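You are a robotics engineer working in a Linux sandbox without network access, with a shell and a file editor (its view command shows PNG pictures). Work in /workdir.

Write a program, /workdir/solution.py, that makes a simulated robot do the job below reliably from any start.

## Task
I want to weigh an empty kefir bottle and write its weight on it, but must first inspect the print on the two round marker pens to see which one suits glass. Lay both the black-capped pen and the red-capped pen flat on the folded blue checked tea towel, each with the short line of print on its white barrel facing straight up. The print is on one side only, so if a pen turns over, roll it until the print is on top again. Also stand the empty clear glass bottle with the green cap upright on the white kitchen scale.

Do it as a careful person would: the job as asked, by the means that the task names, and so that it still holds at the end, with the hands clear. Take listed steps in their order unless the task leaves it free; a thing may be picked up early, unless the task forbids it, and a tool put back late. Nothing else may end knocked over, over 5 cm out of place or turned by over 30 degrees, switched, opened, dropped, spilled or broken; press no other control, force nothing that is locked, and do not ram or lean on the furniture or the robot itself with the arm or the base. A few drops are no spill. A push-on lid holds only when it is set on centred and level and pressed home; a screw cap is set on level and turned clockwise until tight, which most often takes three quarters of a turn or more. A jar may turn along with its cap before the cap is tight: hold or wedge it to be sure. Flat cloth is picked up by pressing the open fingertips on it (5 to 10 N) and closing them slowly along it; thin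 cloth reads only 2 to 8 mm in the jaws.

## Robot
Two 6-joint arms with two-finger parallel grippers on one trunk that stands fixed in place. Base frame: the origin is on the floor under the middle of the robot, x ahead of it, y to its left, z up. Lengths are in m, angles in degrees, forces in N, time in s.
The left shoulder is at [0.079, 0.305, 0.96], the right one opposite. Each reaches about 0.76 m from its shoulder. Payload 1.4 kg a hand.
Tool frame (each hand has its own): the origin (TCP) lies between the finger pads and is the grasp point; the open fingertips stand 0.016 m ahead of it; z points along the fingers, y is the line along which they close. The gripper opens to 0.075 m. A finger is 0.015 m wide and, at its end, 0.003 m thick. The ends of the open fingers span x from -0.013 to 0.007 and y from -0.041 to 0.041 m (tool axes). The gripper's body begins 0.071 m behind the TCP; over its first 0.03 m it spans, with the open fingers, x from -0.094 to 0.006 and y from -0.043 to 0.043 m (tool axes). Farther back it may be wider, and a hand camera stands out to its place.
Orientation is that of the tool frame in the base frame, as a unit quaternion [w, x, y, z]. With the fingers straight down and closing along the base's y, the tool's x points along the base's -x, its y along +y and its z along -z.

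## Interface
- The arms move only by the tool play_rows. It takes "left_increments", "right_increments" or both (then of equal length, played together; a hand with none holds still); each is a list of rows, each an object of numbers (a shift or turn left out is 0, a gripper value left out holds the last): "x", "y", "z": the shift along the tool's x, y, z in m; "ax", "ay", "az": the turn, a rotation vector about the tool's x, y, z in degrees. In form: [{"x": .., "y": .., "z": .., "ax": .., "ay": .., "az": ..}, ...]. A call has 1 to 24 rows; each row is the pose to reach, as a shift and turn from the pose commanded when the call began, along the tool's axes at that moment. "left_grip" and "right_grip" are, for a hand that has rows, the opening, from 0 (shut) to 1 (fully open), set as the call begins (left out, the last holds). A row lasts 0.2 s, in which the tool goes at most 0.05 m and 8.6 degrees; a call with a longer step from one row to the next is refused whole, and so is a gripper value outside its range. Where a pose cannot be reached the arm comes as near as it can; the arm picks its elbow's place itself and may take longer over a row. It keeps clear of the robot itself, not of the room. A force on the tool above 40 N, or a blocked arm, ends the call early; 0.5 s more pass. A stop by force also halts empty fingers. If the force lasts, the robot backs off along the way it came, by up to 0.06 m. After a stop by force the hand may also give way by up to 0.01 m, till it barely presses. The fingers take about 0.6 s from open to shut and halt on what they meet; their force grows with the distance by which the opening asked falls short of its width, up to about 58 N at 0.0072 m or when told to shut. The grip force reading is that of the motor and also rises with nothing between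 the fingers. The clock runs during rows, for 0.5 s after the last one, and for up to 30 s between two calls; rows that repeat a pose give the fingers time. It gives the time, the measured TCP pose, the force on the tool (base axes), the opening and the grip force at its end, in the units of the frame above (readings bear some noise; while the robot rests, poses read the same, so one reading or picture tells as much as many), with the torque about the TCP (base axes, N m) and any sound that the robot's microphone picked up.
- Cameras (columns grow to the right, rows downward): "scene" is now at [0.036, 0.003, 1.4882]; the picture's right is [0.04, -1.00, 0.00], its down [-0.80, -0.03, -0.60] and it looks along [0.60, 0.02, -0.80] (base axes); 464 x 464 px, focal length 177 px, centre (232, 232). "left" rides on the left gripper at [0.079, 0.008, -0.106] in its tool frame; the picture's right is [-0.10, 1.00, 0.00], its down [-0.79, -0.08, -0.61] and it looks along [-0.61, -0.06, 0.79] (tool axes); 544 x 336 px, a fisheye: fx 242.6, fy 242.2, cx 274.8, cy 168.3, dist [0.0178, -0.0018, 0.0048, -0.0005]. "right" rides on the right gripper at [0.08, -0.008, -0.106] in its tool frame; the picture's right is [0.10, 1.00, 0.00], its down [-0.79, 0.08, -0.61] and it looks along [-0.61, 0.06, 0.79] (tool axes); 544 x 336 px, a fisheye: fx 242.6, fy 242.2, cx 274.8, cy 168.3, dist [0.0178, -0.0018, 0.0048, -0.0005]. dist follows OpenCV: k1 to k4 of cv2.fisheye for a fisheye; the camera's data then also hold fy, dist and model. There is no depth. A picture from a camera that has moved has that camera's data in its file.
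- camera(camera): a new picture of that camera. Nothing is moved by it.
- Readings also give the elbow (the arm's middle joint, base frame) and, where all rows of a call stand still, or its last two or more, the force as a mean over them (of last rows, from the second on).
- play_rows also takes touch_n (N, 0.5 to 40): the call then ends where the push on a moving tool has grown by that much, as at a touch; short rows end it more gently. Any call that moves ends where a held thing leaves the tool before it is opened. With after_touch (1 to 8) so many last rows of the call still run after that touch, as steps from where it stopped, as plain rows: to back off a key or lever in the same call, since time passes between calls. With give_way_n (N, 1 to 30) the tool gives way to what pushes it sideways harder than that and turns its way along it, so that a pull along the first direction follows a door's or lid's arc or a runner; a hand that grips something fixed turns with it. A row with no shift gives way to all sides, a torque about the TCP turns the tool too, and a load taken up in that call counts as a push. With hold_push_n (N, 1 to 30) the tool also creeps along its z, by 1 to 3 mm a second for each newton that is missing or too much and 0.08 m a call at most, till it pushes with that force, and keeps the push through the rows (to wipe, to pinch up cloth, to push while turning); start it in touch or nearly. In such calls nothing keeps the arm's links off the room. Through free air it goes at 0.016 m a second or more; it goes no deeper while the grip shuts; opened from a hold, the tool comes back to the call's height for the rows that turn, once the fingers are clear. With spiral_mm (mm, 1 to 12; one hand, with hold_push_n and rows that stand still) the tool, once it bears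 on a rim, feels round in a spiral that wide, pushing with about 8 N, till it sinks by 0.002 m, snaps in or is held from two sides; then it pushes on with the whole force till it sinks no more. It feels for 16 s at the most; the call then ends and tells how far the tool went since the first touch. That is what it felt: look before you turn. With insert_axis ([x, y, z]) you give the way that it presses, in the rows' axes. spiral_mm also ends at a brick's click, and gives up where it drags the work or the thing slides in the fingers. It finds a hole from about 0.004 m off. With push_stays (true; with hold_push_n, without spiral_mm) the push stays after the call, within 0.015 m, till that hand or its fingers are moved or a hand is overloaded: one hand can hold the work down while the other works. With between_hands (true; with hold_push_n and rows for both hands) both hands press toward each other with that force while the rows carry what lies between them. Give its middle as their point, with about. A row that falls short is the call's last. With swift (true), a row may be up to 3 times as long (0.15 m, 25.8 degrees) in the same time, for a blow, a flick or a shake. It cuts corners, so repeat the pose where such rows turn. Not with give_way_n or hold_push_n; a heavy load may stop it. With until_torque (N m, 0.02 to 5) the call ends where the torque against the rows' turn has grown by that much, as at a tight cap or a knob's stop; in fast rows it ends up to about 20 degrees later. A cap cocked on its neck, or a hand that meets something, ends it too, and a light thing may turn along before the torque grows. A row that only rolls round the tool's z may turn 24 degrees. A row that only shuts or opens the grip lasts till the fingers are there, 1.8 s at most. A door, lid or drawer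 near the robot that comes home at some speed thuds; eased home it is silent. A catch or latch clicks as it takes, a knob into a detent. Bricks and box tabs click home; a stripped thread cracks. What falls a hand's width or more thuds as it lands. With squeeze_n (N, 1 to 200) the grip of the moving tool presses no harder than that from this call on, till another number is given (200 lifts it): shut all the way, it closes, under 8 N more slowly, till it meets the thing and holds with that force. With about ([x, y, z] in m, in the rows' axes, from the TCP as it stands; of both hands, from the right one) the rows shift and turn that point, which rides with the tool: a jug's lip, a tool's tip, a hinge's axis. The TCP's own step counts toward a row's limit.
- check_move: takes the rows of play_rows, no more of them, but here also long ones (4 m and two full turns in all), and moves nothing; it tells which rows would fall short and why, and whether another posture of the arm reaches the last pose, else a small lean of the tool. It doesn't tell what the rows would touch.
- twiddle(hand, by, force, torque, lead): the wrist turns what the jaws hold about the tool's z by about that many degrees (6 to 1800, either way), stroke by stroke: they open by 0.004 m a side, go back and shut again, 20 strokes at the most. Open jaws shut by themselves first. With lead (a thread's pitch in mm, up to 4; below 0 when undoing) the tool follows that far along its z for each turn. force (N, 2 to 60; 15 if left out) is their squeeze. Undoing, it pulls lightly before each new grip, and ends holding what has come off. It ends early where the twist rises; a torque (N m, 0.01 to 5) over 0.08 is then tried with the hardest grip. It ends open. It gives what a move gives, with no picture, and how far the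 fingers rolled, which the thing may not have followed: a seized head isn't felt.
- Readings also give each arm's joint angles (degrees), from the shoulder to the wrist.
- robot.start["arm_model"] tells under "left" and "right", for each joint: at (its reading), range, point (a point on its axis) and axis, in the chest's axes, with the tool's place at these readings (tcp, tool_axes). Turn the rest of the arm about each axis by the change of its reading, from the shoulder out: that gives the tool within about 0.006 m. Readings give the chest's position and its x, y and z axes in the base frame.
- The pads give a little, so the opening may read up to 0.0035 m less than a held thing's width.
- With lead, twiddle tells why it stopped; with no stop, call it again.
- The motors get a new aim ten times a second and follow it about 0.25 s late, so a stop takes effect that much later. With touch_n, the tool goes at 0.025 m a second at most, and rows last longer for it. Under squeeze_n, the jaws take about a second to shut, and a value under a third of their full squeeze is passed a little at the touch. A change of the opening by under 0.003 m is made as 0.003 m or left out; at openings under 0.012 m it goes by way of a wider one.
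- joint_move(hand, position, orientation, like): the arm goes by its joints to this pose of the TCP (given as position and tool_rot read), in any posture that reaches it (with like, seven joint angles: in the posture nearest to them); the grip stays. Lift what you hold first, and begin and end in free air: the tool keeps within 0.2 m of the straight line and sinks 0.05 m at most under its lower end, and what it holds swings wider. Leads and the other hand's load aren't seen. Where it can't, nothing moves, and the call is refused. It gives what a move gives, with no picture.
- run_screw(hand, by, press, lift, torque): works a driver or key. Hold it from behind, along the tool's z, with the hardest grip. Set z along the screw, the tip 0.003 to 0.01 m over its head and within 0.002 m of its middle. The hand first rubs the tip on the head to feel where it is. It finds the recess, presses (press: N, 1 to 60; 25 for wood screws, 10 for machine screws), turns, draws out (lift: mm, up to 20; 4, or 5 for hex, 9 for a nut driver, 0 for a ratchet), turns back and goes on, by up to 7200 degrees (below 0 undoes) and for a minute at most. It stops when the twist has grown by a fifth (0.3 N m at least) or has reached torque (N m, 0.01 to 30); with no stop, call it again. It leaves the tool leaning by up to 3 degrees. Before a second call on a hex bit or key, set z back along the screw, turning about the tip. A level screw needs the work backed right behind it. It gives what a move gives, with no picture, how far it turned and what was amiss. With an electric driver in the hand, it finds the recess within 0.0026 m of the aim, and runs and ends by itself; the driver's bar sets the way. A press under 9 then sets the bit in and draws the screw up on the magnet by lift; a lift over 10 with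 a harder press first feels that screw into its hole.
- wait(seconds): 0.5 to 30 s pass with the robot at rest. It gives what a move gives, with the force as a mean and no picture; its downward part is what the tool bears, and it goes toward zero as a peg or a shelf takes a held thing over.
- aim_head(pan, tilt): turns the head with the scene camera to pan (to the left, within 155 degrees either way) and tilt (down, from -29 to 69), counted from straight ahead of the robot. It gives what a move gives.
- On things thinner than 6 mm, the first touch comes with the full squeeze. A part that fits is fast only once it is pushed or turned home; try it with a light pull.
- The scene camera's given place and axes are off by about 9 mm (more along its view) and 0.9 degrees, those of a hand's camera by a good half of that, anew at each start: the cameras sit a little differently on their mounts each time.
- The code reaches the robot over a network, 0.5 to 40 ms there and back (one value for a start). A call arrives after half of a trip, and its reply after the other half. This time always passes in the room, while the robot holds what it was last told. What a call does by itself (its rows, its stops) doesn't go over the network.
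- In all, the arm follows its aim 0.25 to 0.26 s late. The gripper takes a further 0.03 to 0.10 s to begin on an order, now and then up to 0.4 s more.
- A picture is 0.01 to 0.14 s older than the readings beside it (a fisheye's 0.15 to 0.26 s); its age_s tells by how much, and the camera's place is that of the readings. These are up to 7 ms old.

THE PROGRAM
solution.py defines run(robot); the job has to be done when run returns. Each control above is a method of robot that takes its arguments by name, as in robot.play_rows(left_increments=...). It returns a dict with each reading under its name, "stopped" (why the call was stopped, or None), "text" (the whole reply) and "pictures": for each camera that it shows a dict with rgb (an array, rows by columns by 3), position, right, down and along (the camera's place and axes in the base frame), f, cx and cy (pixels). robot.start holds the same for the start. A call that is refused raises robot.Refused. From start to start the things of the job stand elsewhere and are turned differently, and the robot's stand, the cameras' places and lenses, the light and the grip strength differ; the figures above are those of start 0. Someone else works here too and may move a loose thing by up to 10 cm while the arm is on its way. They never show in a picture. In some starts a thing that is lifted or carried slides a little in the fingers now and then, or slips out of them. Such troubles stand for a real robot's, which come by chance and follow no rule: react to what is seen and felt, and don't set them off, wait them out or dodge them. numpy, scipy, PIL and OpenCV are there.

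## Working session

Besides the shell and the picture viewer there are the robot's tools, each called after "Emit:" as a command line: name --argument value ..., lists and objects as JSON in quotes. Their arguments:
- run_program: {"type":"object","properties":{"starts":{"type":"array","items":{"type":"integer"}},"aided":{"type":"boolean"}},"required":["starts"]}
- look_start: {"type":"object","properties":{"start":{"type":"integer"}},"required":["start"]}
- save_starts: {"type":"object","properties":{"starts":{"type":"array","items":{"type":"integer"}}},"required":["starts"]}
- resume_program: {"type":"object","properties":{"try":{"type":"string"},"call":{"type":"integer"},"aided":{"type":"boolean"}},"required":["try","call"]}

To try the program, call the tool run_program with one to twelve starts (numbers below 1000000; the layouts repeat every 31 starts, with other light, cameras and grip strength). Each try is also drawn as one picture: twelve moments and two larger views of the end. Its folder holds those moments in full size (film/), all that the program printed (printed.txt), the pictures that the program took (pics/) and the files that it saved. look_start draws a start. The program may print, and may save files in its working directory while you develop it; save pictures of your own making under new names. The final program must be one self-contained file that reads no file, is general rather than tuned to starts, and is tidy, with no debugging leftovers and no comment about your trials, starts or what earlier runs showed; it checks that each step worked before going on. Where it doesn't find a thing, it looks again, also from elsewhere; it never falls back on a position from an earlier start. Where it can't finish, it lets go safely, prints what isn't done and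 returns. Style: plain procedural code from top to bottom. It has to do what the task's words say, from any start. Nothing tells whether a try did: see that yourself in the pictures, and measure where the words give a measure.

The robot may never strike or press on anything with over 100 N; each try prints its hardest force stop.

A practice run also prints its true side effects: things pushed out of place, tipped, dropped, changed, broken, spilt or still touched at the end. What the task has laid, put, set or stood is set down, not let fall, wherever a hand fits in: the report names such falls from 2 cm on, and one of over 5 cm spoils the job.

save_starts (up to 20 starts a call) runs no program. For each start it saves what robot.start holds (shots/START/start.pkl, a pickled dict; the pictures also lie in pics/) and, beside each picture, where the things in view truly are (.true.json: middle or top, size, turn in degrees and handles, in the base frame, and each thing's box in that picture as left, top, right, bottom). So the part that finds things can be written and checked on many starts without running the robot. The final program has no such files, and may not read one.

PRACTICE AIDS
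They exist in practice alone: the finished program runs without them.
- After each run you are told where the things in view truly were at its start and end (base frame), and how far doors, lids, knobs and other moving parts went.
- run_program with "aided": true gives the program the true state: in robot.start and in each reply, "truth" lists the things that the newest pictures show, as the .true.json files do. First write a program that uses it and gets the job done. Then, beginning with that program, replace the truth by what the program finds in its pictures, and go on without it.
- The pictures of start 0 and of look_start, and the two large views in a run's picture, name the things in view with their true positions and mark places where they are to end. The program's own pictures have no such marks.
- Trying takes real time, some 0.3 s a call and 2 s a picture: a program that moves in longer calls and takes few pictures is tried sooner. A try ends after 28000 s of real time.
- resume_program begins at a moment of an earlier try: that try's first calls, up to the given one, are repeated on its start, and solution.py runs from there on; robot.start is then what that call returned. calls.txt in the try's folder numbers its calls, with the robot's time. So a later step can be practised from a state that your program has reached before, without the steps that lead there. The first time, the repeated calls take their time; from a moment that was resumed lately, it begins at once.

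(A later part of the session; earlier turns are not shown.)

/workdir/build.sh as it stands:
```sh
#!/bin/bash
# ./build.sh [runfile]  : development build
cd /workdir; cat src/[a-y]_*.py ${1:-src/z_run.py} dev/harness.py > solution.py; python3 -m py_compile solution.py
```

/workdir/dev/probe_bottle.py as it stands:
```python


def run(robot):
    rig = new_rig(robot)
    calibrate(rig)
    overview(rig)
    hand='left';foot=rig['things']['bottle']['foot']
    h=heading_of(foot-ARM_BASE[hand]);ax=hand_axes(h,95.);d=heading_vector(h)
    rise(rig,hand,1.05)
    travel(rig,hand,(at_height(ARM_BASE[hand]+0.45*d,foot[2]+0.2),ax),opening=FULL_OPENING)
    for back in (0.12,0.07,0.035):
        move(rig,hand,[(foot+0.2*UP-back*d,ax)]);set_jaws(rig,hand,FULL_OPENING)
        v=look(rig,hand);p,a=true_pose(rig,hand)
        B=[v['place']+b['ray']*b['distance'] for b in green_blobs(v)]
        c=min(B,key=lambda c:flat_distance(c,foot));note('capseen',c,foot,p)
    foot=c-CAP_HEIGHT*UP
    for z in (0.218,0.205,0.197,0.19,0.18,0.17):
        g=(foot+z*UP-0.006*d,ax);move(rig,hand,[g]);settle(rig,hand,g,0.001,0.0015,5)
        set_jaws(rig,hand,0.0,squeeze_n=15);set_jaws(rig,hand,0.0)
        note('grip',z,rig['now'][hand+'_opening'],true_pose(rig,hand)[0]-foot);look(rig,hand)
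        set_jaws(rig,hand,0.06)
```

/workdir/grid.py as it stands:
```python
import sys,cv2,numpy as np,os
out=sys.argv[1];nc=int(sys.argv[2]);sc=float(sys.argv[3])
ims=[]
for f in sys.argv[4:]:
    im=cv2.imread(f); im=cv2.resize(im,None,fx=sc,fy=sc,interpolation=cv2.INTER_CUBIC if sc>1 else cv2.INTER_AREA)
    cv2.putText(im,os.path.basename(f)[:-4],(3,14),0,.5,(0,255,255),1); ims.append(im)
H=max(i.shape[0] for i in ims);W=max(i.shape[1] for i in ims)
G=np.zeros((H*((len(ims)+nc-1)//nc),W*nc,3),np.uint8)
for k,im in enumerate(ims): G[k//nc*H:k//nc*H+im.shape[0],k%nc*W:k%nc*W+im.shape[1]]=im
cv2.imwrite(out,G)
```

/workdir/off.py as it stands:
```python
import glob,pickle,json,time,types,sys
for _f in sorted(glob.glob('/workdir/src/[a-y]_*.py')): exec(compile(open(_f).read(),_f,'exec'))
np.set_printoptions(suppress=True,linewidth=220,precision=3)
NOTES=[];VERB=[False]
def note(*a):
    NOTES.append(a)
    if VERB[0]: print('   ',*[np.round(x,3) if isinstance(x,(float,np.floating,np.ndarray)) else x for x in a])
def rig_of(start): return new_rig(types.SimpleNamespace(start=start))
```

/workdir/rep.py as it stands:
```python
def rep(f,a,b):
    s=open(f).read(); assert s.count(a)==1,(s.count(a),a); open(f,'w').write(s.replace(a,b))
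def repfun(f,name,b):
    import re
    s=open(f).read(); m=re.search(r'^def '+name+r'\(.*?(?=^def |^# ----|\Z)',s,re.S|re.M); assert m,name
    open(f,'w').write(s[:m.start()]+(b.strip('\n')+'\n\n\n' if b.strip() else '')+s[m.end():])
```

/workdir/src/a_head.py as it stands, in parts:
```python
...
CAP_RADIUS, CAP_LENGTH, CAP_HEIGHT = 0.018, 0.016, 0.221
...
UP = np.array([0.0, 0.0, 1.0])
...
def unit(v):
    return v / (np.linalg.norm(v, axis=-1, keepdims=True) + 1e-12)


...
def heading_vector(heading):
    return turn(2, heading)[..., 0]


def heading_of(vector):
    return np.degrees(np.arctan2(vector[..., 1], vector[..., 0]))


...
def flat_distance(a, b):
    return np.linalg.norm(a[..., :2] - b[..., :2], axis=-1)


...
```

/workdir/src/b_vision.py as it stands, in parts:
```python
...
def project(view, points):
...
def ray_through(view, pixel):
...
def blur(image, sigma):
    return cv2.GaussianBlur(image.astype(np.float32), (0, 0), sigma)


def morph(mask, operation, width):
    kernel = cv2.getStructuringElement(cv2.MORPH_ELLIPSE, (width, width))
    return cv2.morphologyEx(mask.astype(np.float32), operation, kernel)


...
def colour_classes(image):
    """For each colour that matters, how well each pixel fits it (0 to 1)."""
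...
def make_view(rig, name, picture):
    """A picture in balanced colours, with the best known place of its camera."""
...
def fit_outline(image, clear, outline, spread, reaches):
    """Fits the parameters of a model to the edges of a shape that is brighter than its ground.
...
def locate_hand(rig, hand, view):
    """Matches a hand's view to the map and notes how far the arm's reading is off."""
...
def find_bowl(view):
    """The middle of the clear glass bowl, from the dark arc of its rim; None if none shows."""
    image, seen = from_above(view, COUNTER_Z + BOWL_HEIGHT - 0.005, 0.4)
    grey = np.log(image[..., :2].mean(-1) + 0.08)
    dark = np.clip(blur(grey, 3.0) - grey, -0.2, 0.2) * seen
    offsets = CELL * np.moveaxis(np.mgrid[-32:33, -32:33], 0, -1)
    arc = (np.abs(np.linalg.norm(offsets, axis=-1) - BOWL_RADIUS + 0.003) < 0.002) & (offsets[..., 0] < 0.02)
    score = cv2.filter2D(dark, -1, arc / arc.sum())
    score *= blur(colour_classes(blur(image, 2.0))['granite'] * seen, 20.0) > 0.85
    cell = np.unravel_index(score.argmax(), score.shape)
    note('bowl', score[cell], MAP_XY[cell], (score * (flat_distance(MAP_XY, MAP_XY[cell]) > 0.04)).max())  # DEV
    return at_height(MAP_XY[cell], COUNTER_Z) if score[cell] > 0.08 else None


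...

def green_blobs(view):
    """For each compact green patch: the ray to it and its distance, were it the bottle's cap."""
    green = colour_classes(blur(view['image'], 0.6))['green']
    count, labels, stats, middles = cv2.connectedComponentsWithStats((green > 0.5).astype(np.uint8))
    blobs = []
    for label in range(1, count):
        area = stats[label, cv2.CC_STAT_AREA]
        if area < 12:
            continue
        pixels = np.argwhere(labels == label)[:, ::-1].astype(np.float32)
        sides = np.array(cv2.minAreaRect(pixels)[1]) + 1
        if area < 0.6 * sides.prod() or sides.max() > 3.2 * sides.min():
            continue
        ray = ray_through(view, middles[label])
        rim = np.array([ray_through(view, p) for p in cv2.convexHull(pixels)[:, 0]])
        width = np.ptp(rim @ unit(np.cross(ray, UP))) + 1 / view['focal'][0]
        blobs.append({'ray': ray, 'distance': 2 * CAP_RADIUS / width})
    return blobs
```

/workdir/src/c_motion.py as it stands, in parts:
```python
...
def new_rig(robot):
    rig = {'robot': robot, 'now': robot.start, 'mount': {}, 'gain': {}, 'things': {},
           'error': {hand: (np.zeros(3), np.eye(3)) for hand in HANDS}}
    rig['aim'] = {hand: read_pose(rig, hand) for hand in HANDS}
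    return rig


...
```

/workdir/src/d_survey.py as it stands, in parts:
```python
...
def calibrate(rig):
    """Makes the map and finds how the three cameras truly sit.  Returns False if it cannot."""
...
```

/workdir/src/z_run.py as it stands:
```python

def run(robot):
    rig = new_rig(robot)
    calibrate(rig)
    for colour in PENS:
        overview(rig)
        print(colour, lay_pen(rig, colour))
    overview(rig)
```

Emit:
run_program --starts '[1]' --aided true

```text
start 1: the program ran to its end; ended at 176 s after 78 calls; force stops 0; side effects: bottle tipped; folded tea towel was pushed out of place; picture: runs/007_start1/film.png
truly, at the start (base frame, m): marker pen middle [0.573, -0.304, 0.919], turned 140.0 degrees; folded tea towel middle [0.45, -0.116, 0.918], turned 61.0 degrees; marker pen middle [0.435, 0.088, 0.919], turned -167.0 degrees; glass bottle middle [0.615, 0.059, 1.023], turned 27.0 degrees; kitchen scale pan top [0.538, 0.22, 0.928], turned -90.0 degrees; kitchen scale tare button middle [0.434, 0.165, 0.929], slid to -0.0 (shut 0.0, open 0.002); kitchen scale middle [0.52, 0.22, 0.919], turned -90.0 degrees; top left unit drawer middle [0.577, 0.45, 0.786], slid to 0.0 (shut 0.0, open 0.475); second left unit drawer middle [0.577, 0.45, 0.641], slid to 0.0 (shut 0.0, open 0.475); right middle cupboard door middle [0.379, -0.449, 0.515], turned to 0.0 degrees (shut 0.0, open 108.0); kitchen timer middle [0.66, 0.54, 0.927], turned -80.0 degrees; dial middle [0.66, 0.54, 0.958], turned to 0.0 degrees (shut 0.0, open 355.0); muslin jar cover middle [0.73, -0.44, 0.91], its own corners [[0.635, -0.378, 0.91], [0.668, -0.535, 0.91], [0.825, -0.502, 0.91], [0.792, -0.345, 0.91]], 100% lying open
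truly, at the end (base frame, m): marker pen middle [0.573, -0.304, 0.919], turned 140.0 degrees; folded tea towel middle [0.425, -0.17, 0.918], turned 25.0 degrees; marker pen middle [0.435, 0.088, 0.919], turned -167.0 degrees; glass bottle middle [0.802, -0.029, 0.943], turned -162.0 degrees; kitchen scale pan top [0.538, 0.22, 0.928], turned -90.0 degrees; cotton string middle [0.792, -0.274, 0.911]; green bottle cap middle [0.834, -0.132, 0.943], turned -162.0 degrees; muslin jar cover middle [0.73, -0.44, 0.91], its own corners [[0.635, -0.378, 0.91], [0.668, -0.535, 0.91], [0.825, -0.502, 0.91], [0.792, -0.345, 0.91]], 100% lying open; white plastic strainer middle [0.89, -0.147, 0.996], turned -120.0 degrees; glass measuring jug middle [0.933, -0.105, 0.958], turned -19.0 degrees; water kefir jar middle [0.992, -0.237, 0.994], turned -119.0 degrees; black bottle cap middle [0.885, -0.5, 0.918], turned -90.0 degrees; wooden spoon middle [0.42, -0.85, 0.918], turned -90.0 degrees; small glass bowl middle [0.73, 0.17, 0.939], turned -90.0 degrees; white plastic funnel middle [0.77, -0.63, 0.962], turned -90.0 degrees
truly, parts that move: kitchen scale tare button slides from 0 (shut) to 2 (open) mm: -0 at the start, -0 to -0 on the way, -0 at the end; top left unit drawer slides from 0 (shut) to 475 (open) mm: 0 at the start, 0 to 0 on the way, 0 at the end; second left unit drawer slides from 0 (shut) to 475 (open) mm: 0 at the start, 0 to 0 on the way, 0 at the end; right middle cupboard door turns from 0 (shut) to 108 (open) degrees: 0 at the start, 0 to 0 on the way, 0 at the end; dial turns from 0 (shut) to 355 (open) degrees: 0 at the start, 0 to 0 on the way, 0 at the end
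```

```bash
cd /workdir && sed -i 's/if score\[cell\] > 0.08 else None/if score[cell] > 0.11 else None/' src/b_vision.py; grep -E "CAM|capseen|grip|STOP|travel| cap " runs/007_start1/notes.txt | sed -E 's/pen\[[^]]*\] y-?[0-9]+ t[0-9]+//g' | cut -c1-150 | tail -n +14 | head -30; ls runs/007_start1/pics | grep left.png | tr '\n' ' '; python3 grid.py v/a1.png 3 0.9 $(ls runs/007_start1/pics/*left.png | sed -n 3,8p)
```

```text
13 26.5 travel right [0.2464 -0.5222 1.05] gap 0.3225 detour 0.0000
15 30.6 CAM scene  tow[0.45, -0.116, 0.918] y61 t0  bot[0.615, 0.059, 1.023] y27 t0
15 30.6 cap [0.735 0.5954 0.91] 1.975
15 30.6 cap [0.6787 -0.5118 0.91] 0.9594
15 30.6 cap [0.6096 0.05296 0.91] 0.09733
15 30.6 cap [0.437 0.6446 0.91] 2.19
15 30.6 travel left [0.4704 0.1155 1.11] gap 0.122 detour 0.0000
19 44.2 CAM left  tow[0.45, -0.116, 0.918] y61 t0  bot[0.615, 0.059, 1.023] y27 t0
19 44.2 capseen [0.6069 0.06091 1.149] [0.6096 0.05296 0.91] [0.4986 0.1059 1.108]
22 47.0 CAM left  tow[0.45, -0.116, 0.918] y61 t0  bot[0.615, 0.059, 1.023] y27 t0
22 47.0 capseen [0.6066 0.06034 1.15] [0.6096 0.05296 0.91] [0.5439 0.08484 1.112]
25 49.5 CAM left  tow[0.45, -0.116, 0.918] y61 t0  bot[0.615, 0.059, 1.023] y27 t0
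25 49.5 capseen [0.8806 -0.5501 0.9866] [0.6096 0.05296 0.91] [0.5758 0.07044 1.113]
27 59.2 STOPPED stopped in row 16 (left hand): the arm was blocked (hand on something outside); the commanded pose is now the measured one []
29 67.6 STOPPED stopped in row 10 (left hand): the arm was blocked (hand on something outside); the commanded pose is now the measured one []
31 73.7 grip 0.218 0.0002 [-0.2661 0.3327 0.2903]
32 73.7 CAM left  tow[0.43, -0.17, 0.918] y26 t0  bot[0.802, -0.029, 0.943] y-162 t90
34 79.6 STOPPED stopped in row 18 (left hand): the arm was blocked (hand on something outside); the commanded pose is now the measured one []
36 88.3 STOPPED stopped in row 11 (left hand): the arm was blocked (hand on something outside); the commanded pose is now the measured one []
38 93.1 grip 0.205 0.0000 [-0.2674 0.3323 0.2913]
39 93.1 CAM left  tow[0.429, -0.17, 0.918] y26 t0  bot[0.802, -0.029, 0.943] y-162 t90
41 99.3 STOPPED stopped in row 19 (left hand): the arm was blocked (hand on something outside); the commanded pose is now the measured one []
42 105.2 STOPPED stopped in row 24 (left hand): the arm was blocked (hand on something outside); the commanded pose is now the measured one []
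44 110.2 grip 0.197 0.0000 [-0.2715 0.3344 0.2947]
45 110.2 CAM left  tow[0.428, -0.17, 0.918] y26 t0  bot[0.802, -0.029, 0.943] y-162 t90
47 116.3 STOPPED stopped in row 19 (left hand): the arm was blocked (hand on something outside); the commanded pose is now the measured one []
55 134.0 grip 0.19 0.0000 [-0.2735 0.32 0.2843]
56 134.0 CAM left  tow[0.427, -0.17, 0.918] y25 t0  bot[0.802, -0.029, 0.943] y-162 t90
58 137.0 STOPPED stopped in row 3 (left hand): the arm was blocked (hand on something outside); the commanded pose is now the measured one []
66 154.6 grip 0.18 0.0000 [-0.2744 0.3193 0.2855]
000_left.png 011_left.png 024_left.png 028_left.png 031_left.png 041_left.png 051_left.png 059_left.png 073_left.png 087_left.png 099_left.png 
```

View /workdir/v/a1.png

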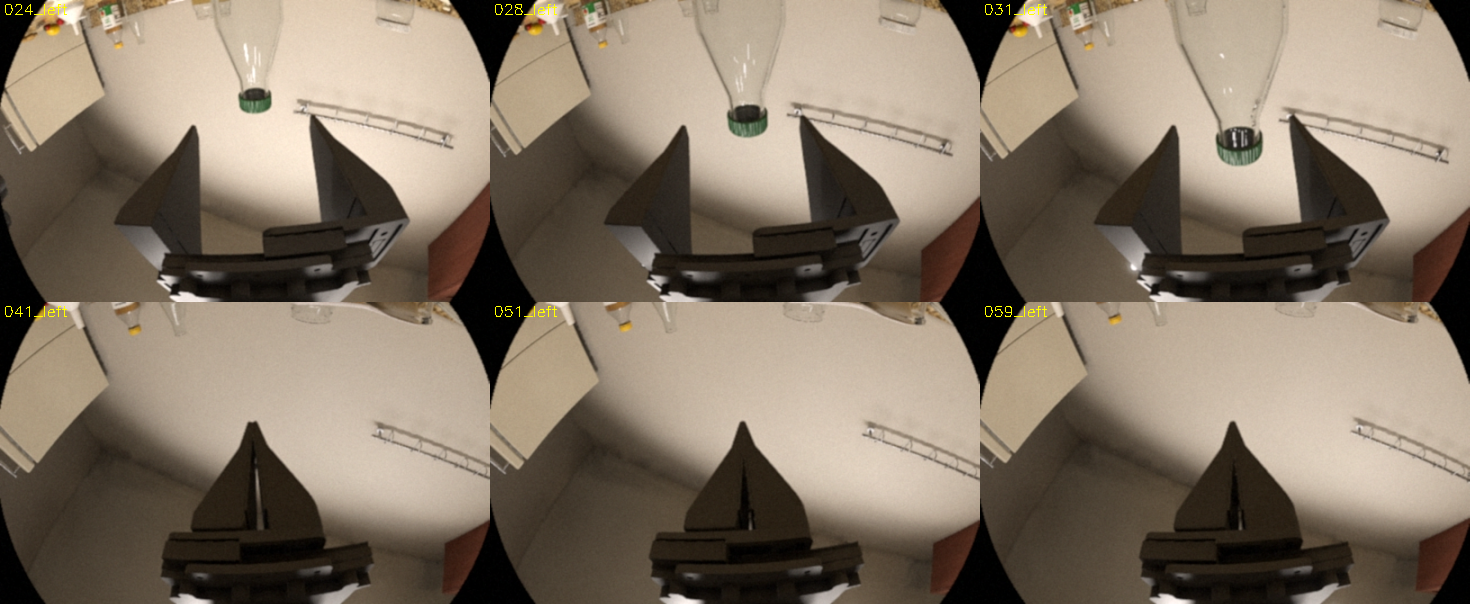

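```bash
cd /workdir && cat > e.py <<'EOF'
from rep import *
repfun('src/b_vision.py','green_blobs','''
def green_blobs(view):
    """For each compact green patch: the ray to it and its distance, were it the bottle's cap."""
    green = colour_classes(blur(view['image'], 0.6))['green']
    green = morph(green > 0.5, cv2.MORPH_CLOSE, 3).astype(np.uint8)
    count, labels, stats, _ = cv2.connectedComponentsWithStats(green)
    blobs = []
    for label in range(1, count):
        area = stats[label, cv2.CC_STAT_AREA]
        if area < 12:
            continue
        pixels = np.argwhere(labels == label)[:, ::-1].astype(np.float32)
        middle, sides, _ = cv2.minAreaRect(pixels)
        sides = np.array(sides) + 1
        if area < 0.35 * sides.prod() or sides.max() > 3.5 * sides.min():
            continue
        ray = ray_through(view, (middle + pixels.mean(0)) / 2)
        rim = np.array([ray_through(view, p) for p in cv2.convexHull(pixels)[:, 0]])
        width = np.ptp(rim @ unit(np.cross(ray, UP))) + 1 / view['focal'][0]
        blobs.append({'ray': ray, 'distance': 2 * CAP_RADIUS / width})
    return blobs


def cap_edges(eye, centre):
    """Points on the sides and top of the cap as seen from below, farther along, and inside."""
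    limb = np.degrees(np.arccos(CAP_RADIUS / flat_distance(eye, centre)))
    side = np.linspace(-0.4, 0.4, 10) * CAP_LENGTH
    heights = np.r_[side, side, np.full(20, CAP_LENGTH / 2)]
    around = np.r_[np.full(10, -limb), np.full(10, limb), np.linspace(-limb, limb, 20)]
    on_side = np.arange(40) < 20

    def surface(height, angle):
        return (centre + height[:, None] * UP
                + CAP_RADIUS * heading_vector(heading_of(eye - centre) + angle))

    return np.array([surface(heights, around),
                     surface(heights + 0.001 * on_side, around + 2.0 * ~on_side),
                     np.tile(centre, (40, 1))])


def see_cap(view, near, reach):
    """The exact middle of the bottle's cap in a hand's view, if it is within reach of a place."""
    guesses = [view['place'] + blob['distance'] * blob['ray'] - 0.005 * UP for blob in green_blobs(view)]
    guess = min(guesses, key=lambda place: np.linalg.norm(place - near), default=near + UP)
    if np.linalg.norm(guess - near) > reach + 0.03:
        return None
    greenness = 2 * blur(view['image'][..., 1] - view['image'][..., 0], 0.7)
    shift, fitting = fit_outline(greenness, view['clear'],
                                 lambda trial: project(view, cap_edges(view['place'], guess + trial)),
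                                 [0.02, 0.02, 0.02], (8, 5, 3, 2))
    note('see cap', guess + shift, 'shift', shift * 1e3, 'from near', (guess + shift - near) * 1e3, fitting)  # DEV
    miss = guess + shift - near
    if fitting < 0.4 or np.linalg.norm(miss) > reach or abs(miss[2]) > 0.035:
        return None
    return guess + shift
''')
EOF
python3 e.py; cat > t13.py <<'EOF'
from off import *
class Replay:
    def __init__(s,run):
        s.L=pickle.load(open(f'runs/{run}/log.pkl','rb'));s.i=0;s.start=s.L[0][2];s.Refused=KeyError
    def __getattr__(s,n):
        def g(**k):
            s.i+=1;assert s.L[s.i][0]==n,(s.i,n);return s.L[s.i][2]
        return g
def calibrated(run):
    R=Replay(run);rig=new_rig(R);calibrate(rig);return rig,R.L
def view_at(rig,L,i):
    n=L[i][1]['camera'];rig['now']=L[i][2];v=make_view(rig,n,L[i][2]['pictures'][n]);return v if n=='scene' else locate_hand(rig,n,v)
if __name__=='__main__':
    rig,L=calibrated('007_start1');VERB[0]=True;ims=[]
    for i in (19,22,25):
        v=view_at(rig,L,i);c=see_cap(v,np.array([0.6096,0.05296,1.131]),0.12)
        im=cv2.resize(L[i][2]['pictures']['left']['rgb'][...,::-1],None,fx=5,fy=5,interpolation=cv2.INTER_CUBIC)
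        for p in project(v,cap_edges(v['place'],c)[0]): cv2.circle(im,tuple(((p+.5)*5).astype(int).tolist()),2,(0,0,255),-1)
        p=(project(v,c)*5).astype(int);ims.append(im[p[1]-170:p[1]+170,p[0]-170:p[0]+170])
    cv2.imwrite('v/a1.png',np.hstack(ims))
EOF
python3 t13.py; python3 - <<'EOF'
import sys;sys.path.insert(0,'/workdir')
from rep import *
rep('/workdir/dev/probe_bottle.py',"""        B=[v['place']+b['ray']*b['distance'] for b in green_blobs(v)]
        c=min(B,key=lambda c:flat_distance(c,foot));note('capseen',c,foot,p)
    foot=c-CAP_HEIGHT*UP""","""        foot=see_cap(v,foot+CAP_HEIGHT*UP,0.13)-CAP_HEIGHT*UP""")
EOF
./build.sh dev/probe_bottle.py
```

```text
Traceback (most recent call last):
  File "/workdir/t13.py", line 16, in <module>
    v=view_at(rig,L,i);c=see_cap(v,np.array([0.6096,0.05296,1.131]),0.12)
  File "/workdir/t13.py", line 12, in view_at
    n=L[i][1]['camera'];rig['now']=L[i][2];v=make_view(rig,n,L[i][2]['pictures'][n]);return v if n=='scene' else locate_hand(rig,n,v)
                                             ~~~~~~~~~^^^^^^^^^^^^^^^^^^^^^^^^^^^^^^
  File "/workdir/src/b_vision.py", line 109, in make_view
    position, tool = read_pose(rig, name)
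                     ~~~~~~~~~^^^^^^^^^^^
  File "/workdir/src/c_motion.py", line 5, in read_pose
    w, x, y, z = rig['now'][hand + '_tool_rot']
                 ~~~~~~~~~~^^^^^^^^^^^^^^^^^^^^
KeyError: 'left_tool_rot'
```

View /workdir/v/a1.png

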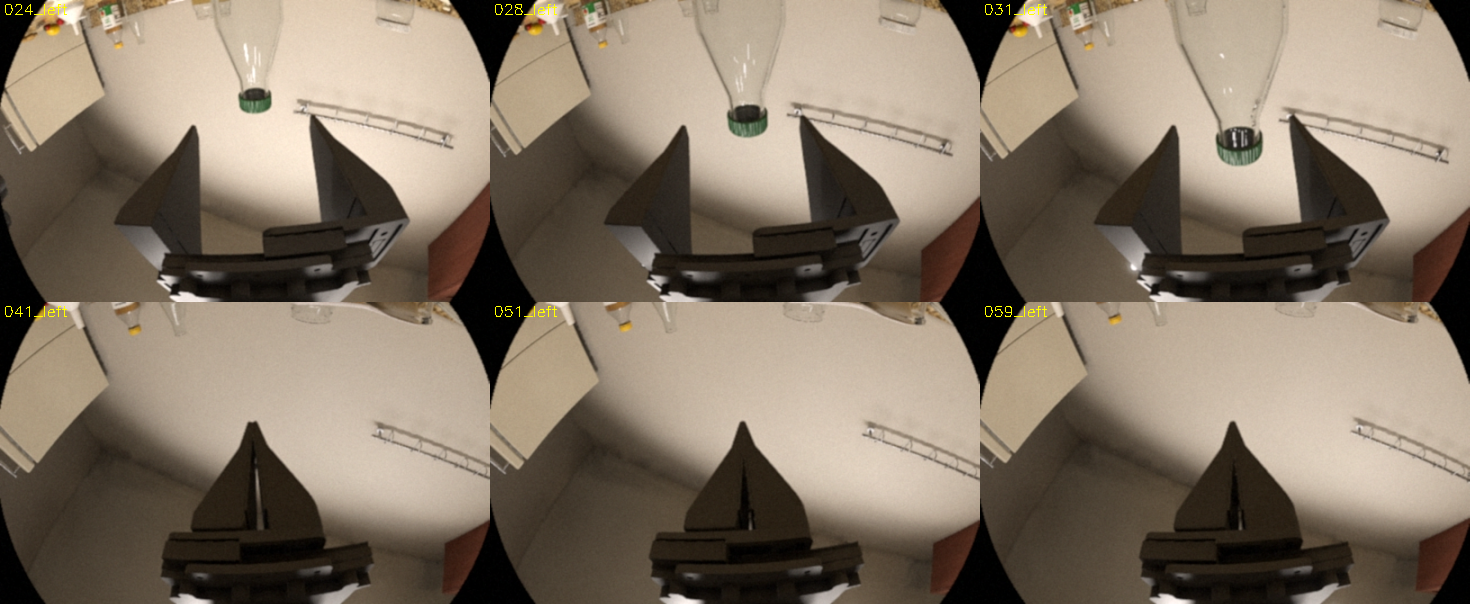

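```bash
cd /workdir && sed -i "s/rig\['now'\]=L\[i\]\[2\];v=/rig['now']=[x[2] for x in L[:i] if 'left_tool_rot' in x[2]][-1];v=/" t13.py && python3 t13.py
```

```text
    locate failed left
    see cap [0.614 0.058 1.145] shift [ 6.855 -2.985  1.75 ] from near [ 4.176  4.904 14.226] 0.875
    locate failed left
    see cap [0.61  0.059 1.143] shift [ 3.889 -1.455 -1.621] from near [ 0.833  5.693 12.419] 0.925
    locate failed left
    see cap [0.609 0.059 1.143] shift [ 3.536 -2.829 -1.598] from near [-0.517  5.897 11.739] 0.85
```

Emit:
run_program --starts '[1]' --aided true

```text
start 1: the program ran to its end; ended at 93 s after 66 calls; force stops 0; side effects: none; picture: runs/008_start1/film.png
truly, at the start (base frame, m): marker pen middle [0.573, -0.304, 0.919], turned 140.0 degrees; folded tea towel middle [0.45, -0.116, 0.918], turned 61.0 degrees; marker pen middle [0.435, 0.088, 0.919], turned -167.0 degrees; glass bottle middle [0.615, 0.059, 1.023], turned 27.0 degrees; kitchen scale pan top [0.538, 0.22, 0.928], turned -90.0 degrees; kitchen scale tare button middle [0.434, 0.165, 0.929], slid to -0.0 (shut 0.0, open 0.002); kitchen scale middle [0.52, 0.22, 0.919], turned -90.0 degrees; top left unit drawer middle [0.577, 0.45, 0.786], slid to 0.0 (shut 0.0, open 0.475); second left unit drawer middle [0.577, 0.45, 0.641], slid to 0.0 (shut 0.0, open 0.475); right middle cupboard door middle [0.379, -0.449, 0.515], turned to 0.0 degrees (shut 0.0, open 108.0); kitchen timer middle [0.66, 0.54, 0.927], turned -80.0 degrees; dial middle [0.66, 0.54, 0.958], turned to 0.0 degrees (shut 0.0, open 355.0); muslin jar cover middle [0.73, -0.44, 0.91], its own corners [[0.635, -0.378, 0.91], [0.668, -0.535, 0.91], [0.825, -0.502, 0.91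], [0.792, -0.345, 0.91]], 100% lying open
truly, at the end (base frame, m): marker pen middle [0.573, -0.304, 0.919], turned 140.0 degrees; folded tea towel middle [0.45, -0.116, 0.918], turned 61.0 degrees; marker pen middle [0.435, 0.088, 0.919], turned -167.0 degrees; glass bottle middle [0.615, 0.059, 1.023], turned 26.0 degrees; green bottle cap middle [0.615, 0.059, 1.131], turned 26.0 degrees; small glass bowl middle [0.73, 0.17, 0.939], turned -90.0 degrees; kitchen scale middle [0.52, 0.22, 0.919], turned -90.0 degrees; white plastic strainer middle [0.89, -0.147, 0.996], turned -120.0 degrees; glass measuring jug middle [0.933, -0.105, 0.958], turned -19.0 degrees; cotton string middle [0.792, -0.274, 0.911]; wooden spoon middle [0.42, -0.85, 0.918], turned -90.0 degrees; white jar lid middle [0.99, 0.26, 1.073], turned -82.0 degrees; sugar water jar middle [0.99, 0.26, 0.994], turned -82.0 degrees
truly, parts that move: kitchen scale tare button slides from 0 (shut) to 2 (open) mm: -0 at the start, -0 to -0 on the way, -0 at the end; top left unit drawer slides from 0 (shut) to 475 (open) mm: 0 at the start, 0 to 0 on the way, 0 at the end; second left unit drawer slides from 0 (shut) to 475 (open) mm: 0 at the start, 0 to 0 on the way, 0 at the end; right middle cupboard door turns from 0 (shut) to 108 (open) degrees: 0 at the start, 0 to 0 on the way, 0 at the end; dial turns from 0 (shut) to 355 (open) degrees: 0 at the start, 0 to 0 on the way, 0 at the end
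```

```bash
cd /workdir && grep -E "CAM l|see cap|grip|STOP" runs/008_start1/notes.txt | sed -E 's/(pen|tow)\[[^]]*\] y-?[0-9]+ t[0-9]+//g' | cut -c1-150 | head -30
```

```text
9 17.8 CAM left    bot[0.615, 0.059, 1.023] y27 t0
19 44.7 CAM left    bot[0.615, 0.059, 1.023] y27 t0
19 44.7 see cap [0.6114 0.05929 1.143] shift [4.18 -1.244 -0.4572] from near [2.747 6.685 12.36] 0.925
22 47.6 CAM left    bot[0.615, 0.059, 1.023] y27 t0
22 47.6 see cap [0.6101 0.06243 1.142] shift [3.828 -1.498 -1.526] from near [-1.317 3.138 -1.65] 0.85
25 50.0 CAM left    bot[0.615, 0.059, 1.023] y27 t0
25 50.0 see cap [0.6103 0.06154 1.143] shift [3.781 -2.435 -1.006] from near [0.2448 -0.887 1.077] 0.9
29 57.1 grip 0.218 0.0354 [-0.0048 0.0022 0.2161]
30 57.1 CAM left    bot[0.615, 0.059, 1.023] y26 t0
37 65.5 grip 0.205 0.0352 [-0.0063 0.0019 0.2042]
38 65.5 CAM left    bot[0.615, 0.059, 1.023] y26 t0
44 72.6 grip 0.197 0.0374 [-0.0056 0.0024 0.1964]
45 72.6 CAM left    bot[0.615, 0.059, 1.023] y26 t0
51 79.6 grip 0.19 0.0412 [-0.0054 0.0021 0.1885]
52 79.6 CAM left    bot[0.615, 0.059, 1.023] y26 t0
58 86.3 grip 0.18 0.0448 [-0.0052 0.0028 0.1806]
59 86.3 CAM left    bot[0.615, 0.06, 1.023] y26 t0
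64 91.7 grip 0.17 0.0496 [-0.0060 0.0026 0.1703]
65 91.7 CAM left    bot[0.615, 0.059, 1.023] y26 t0
```

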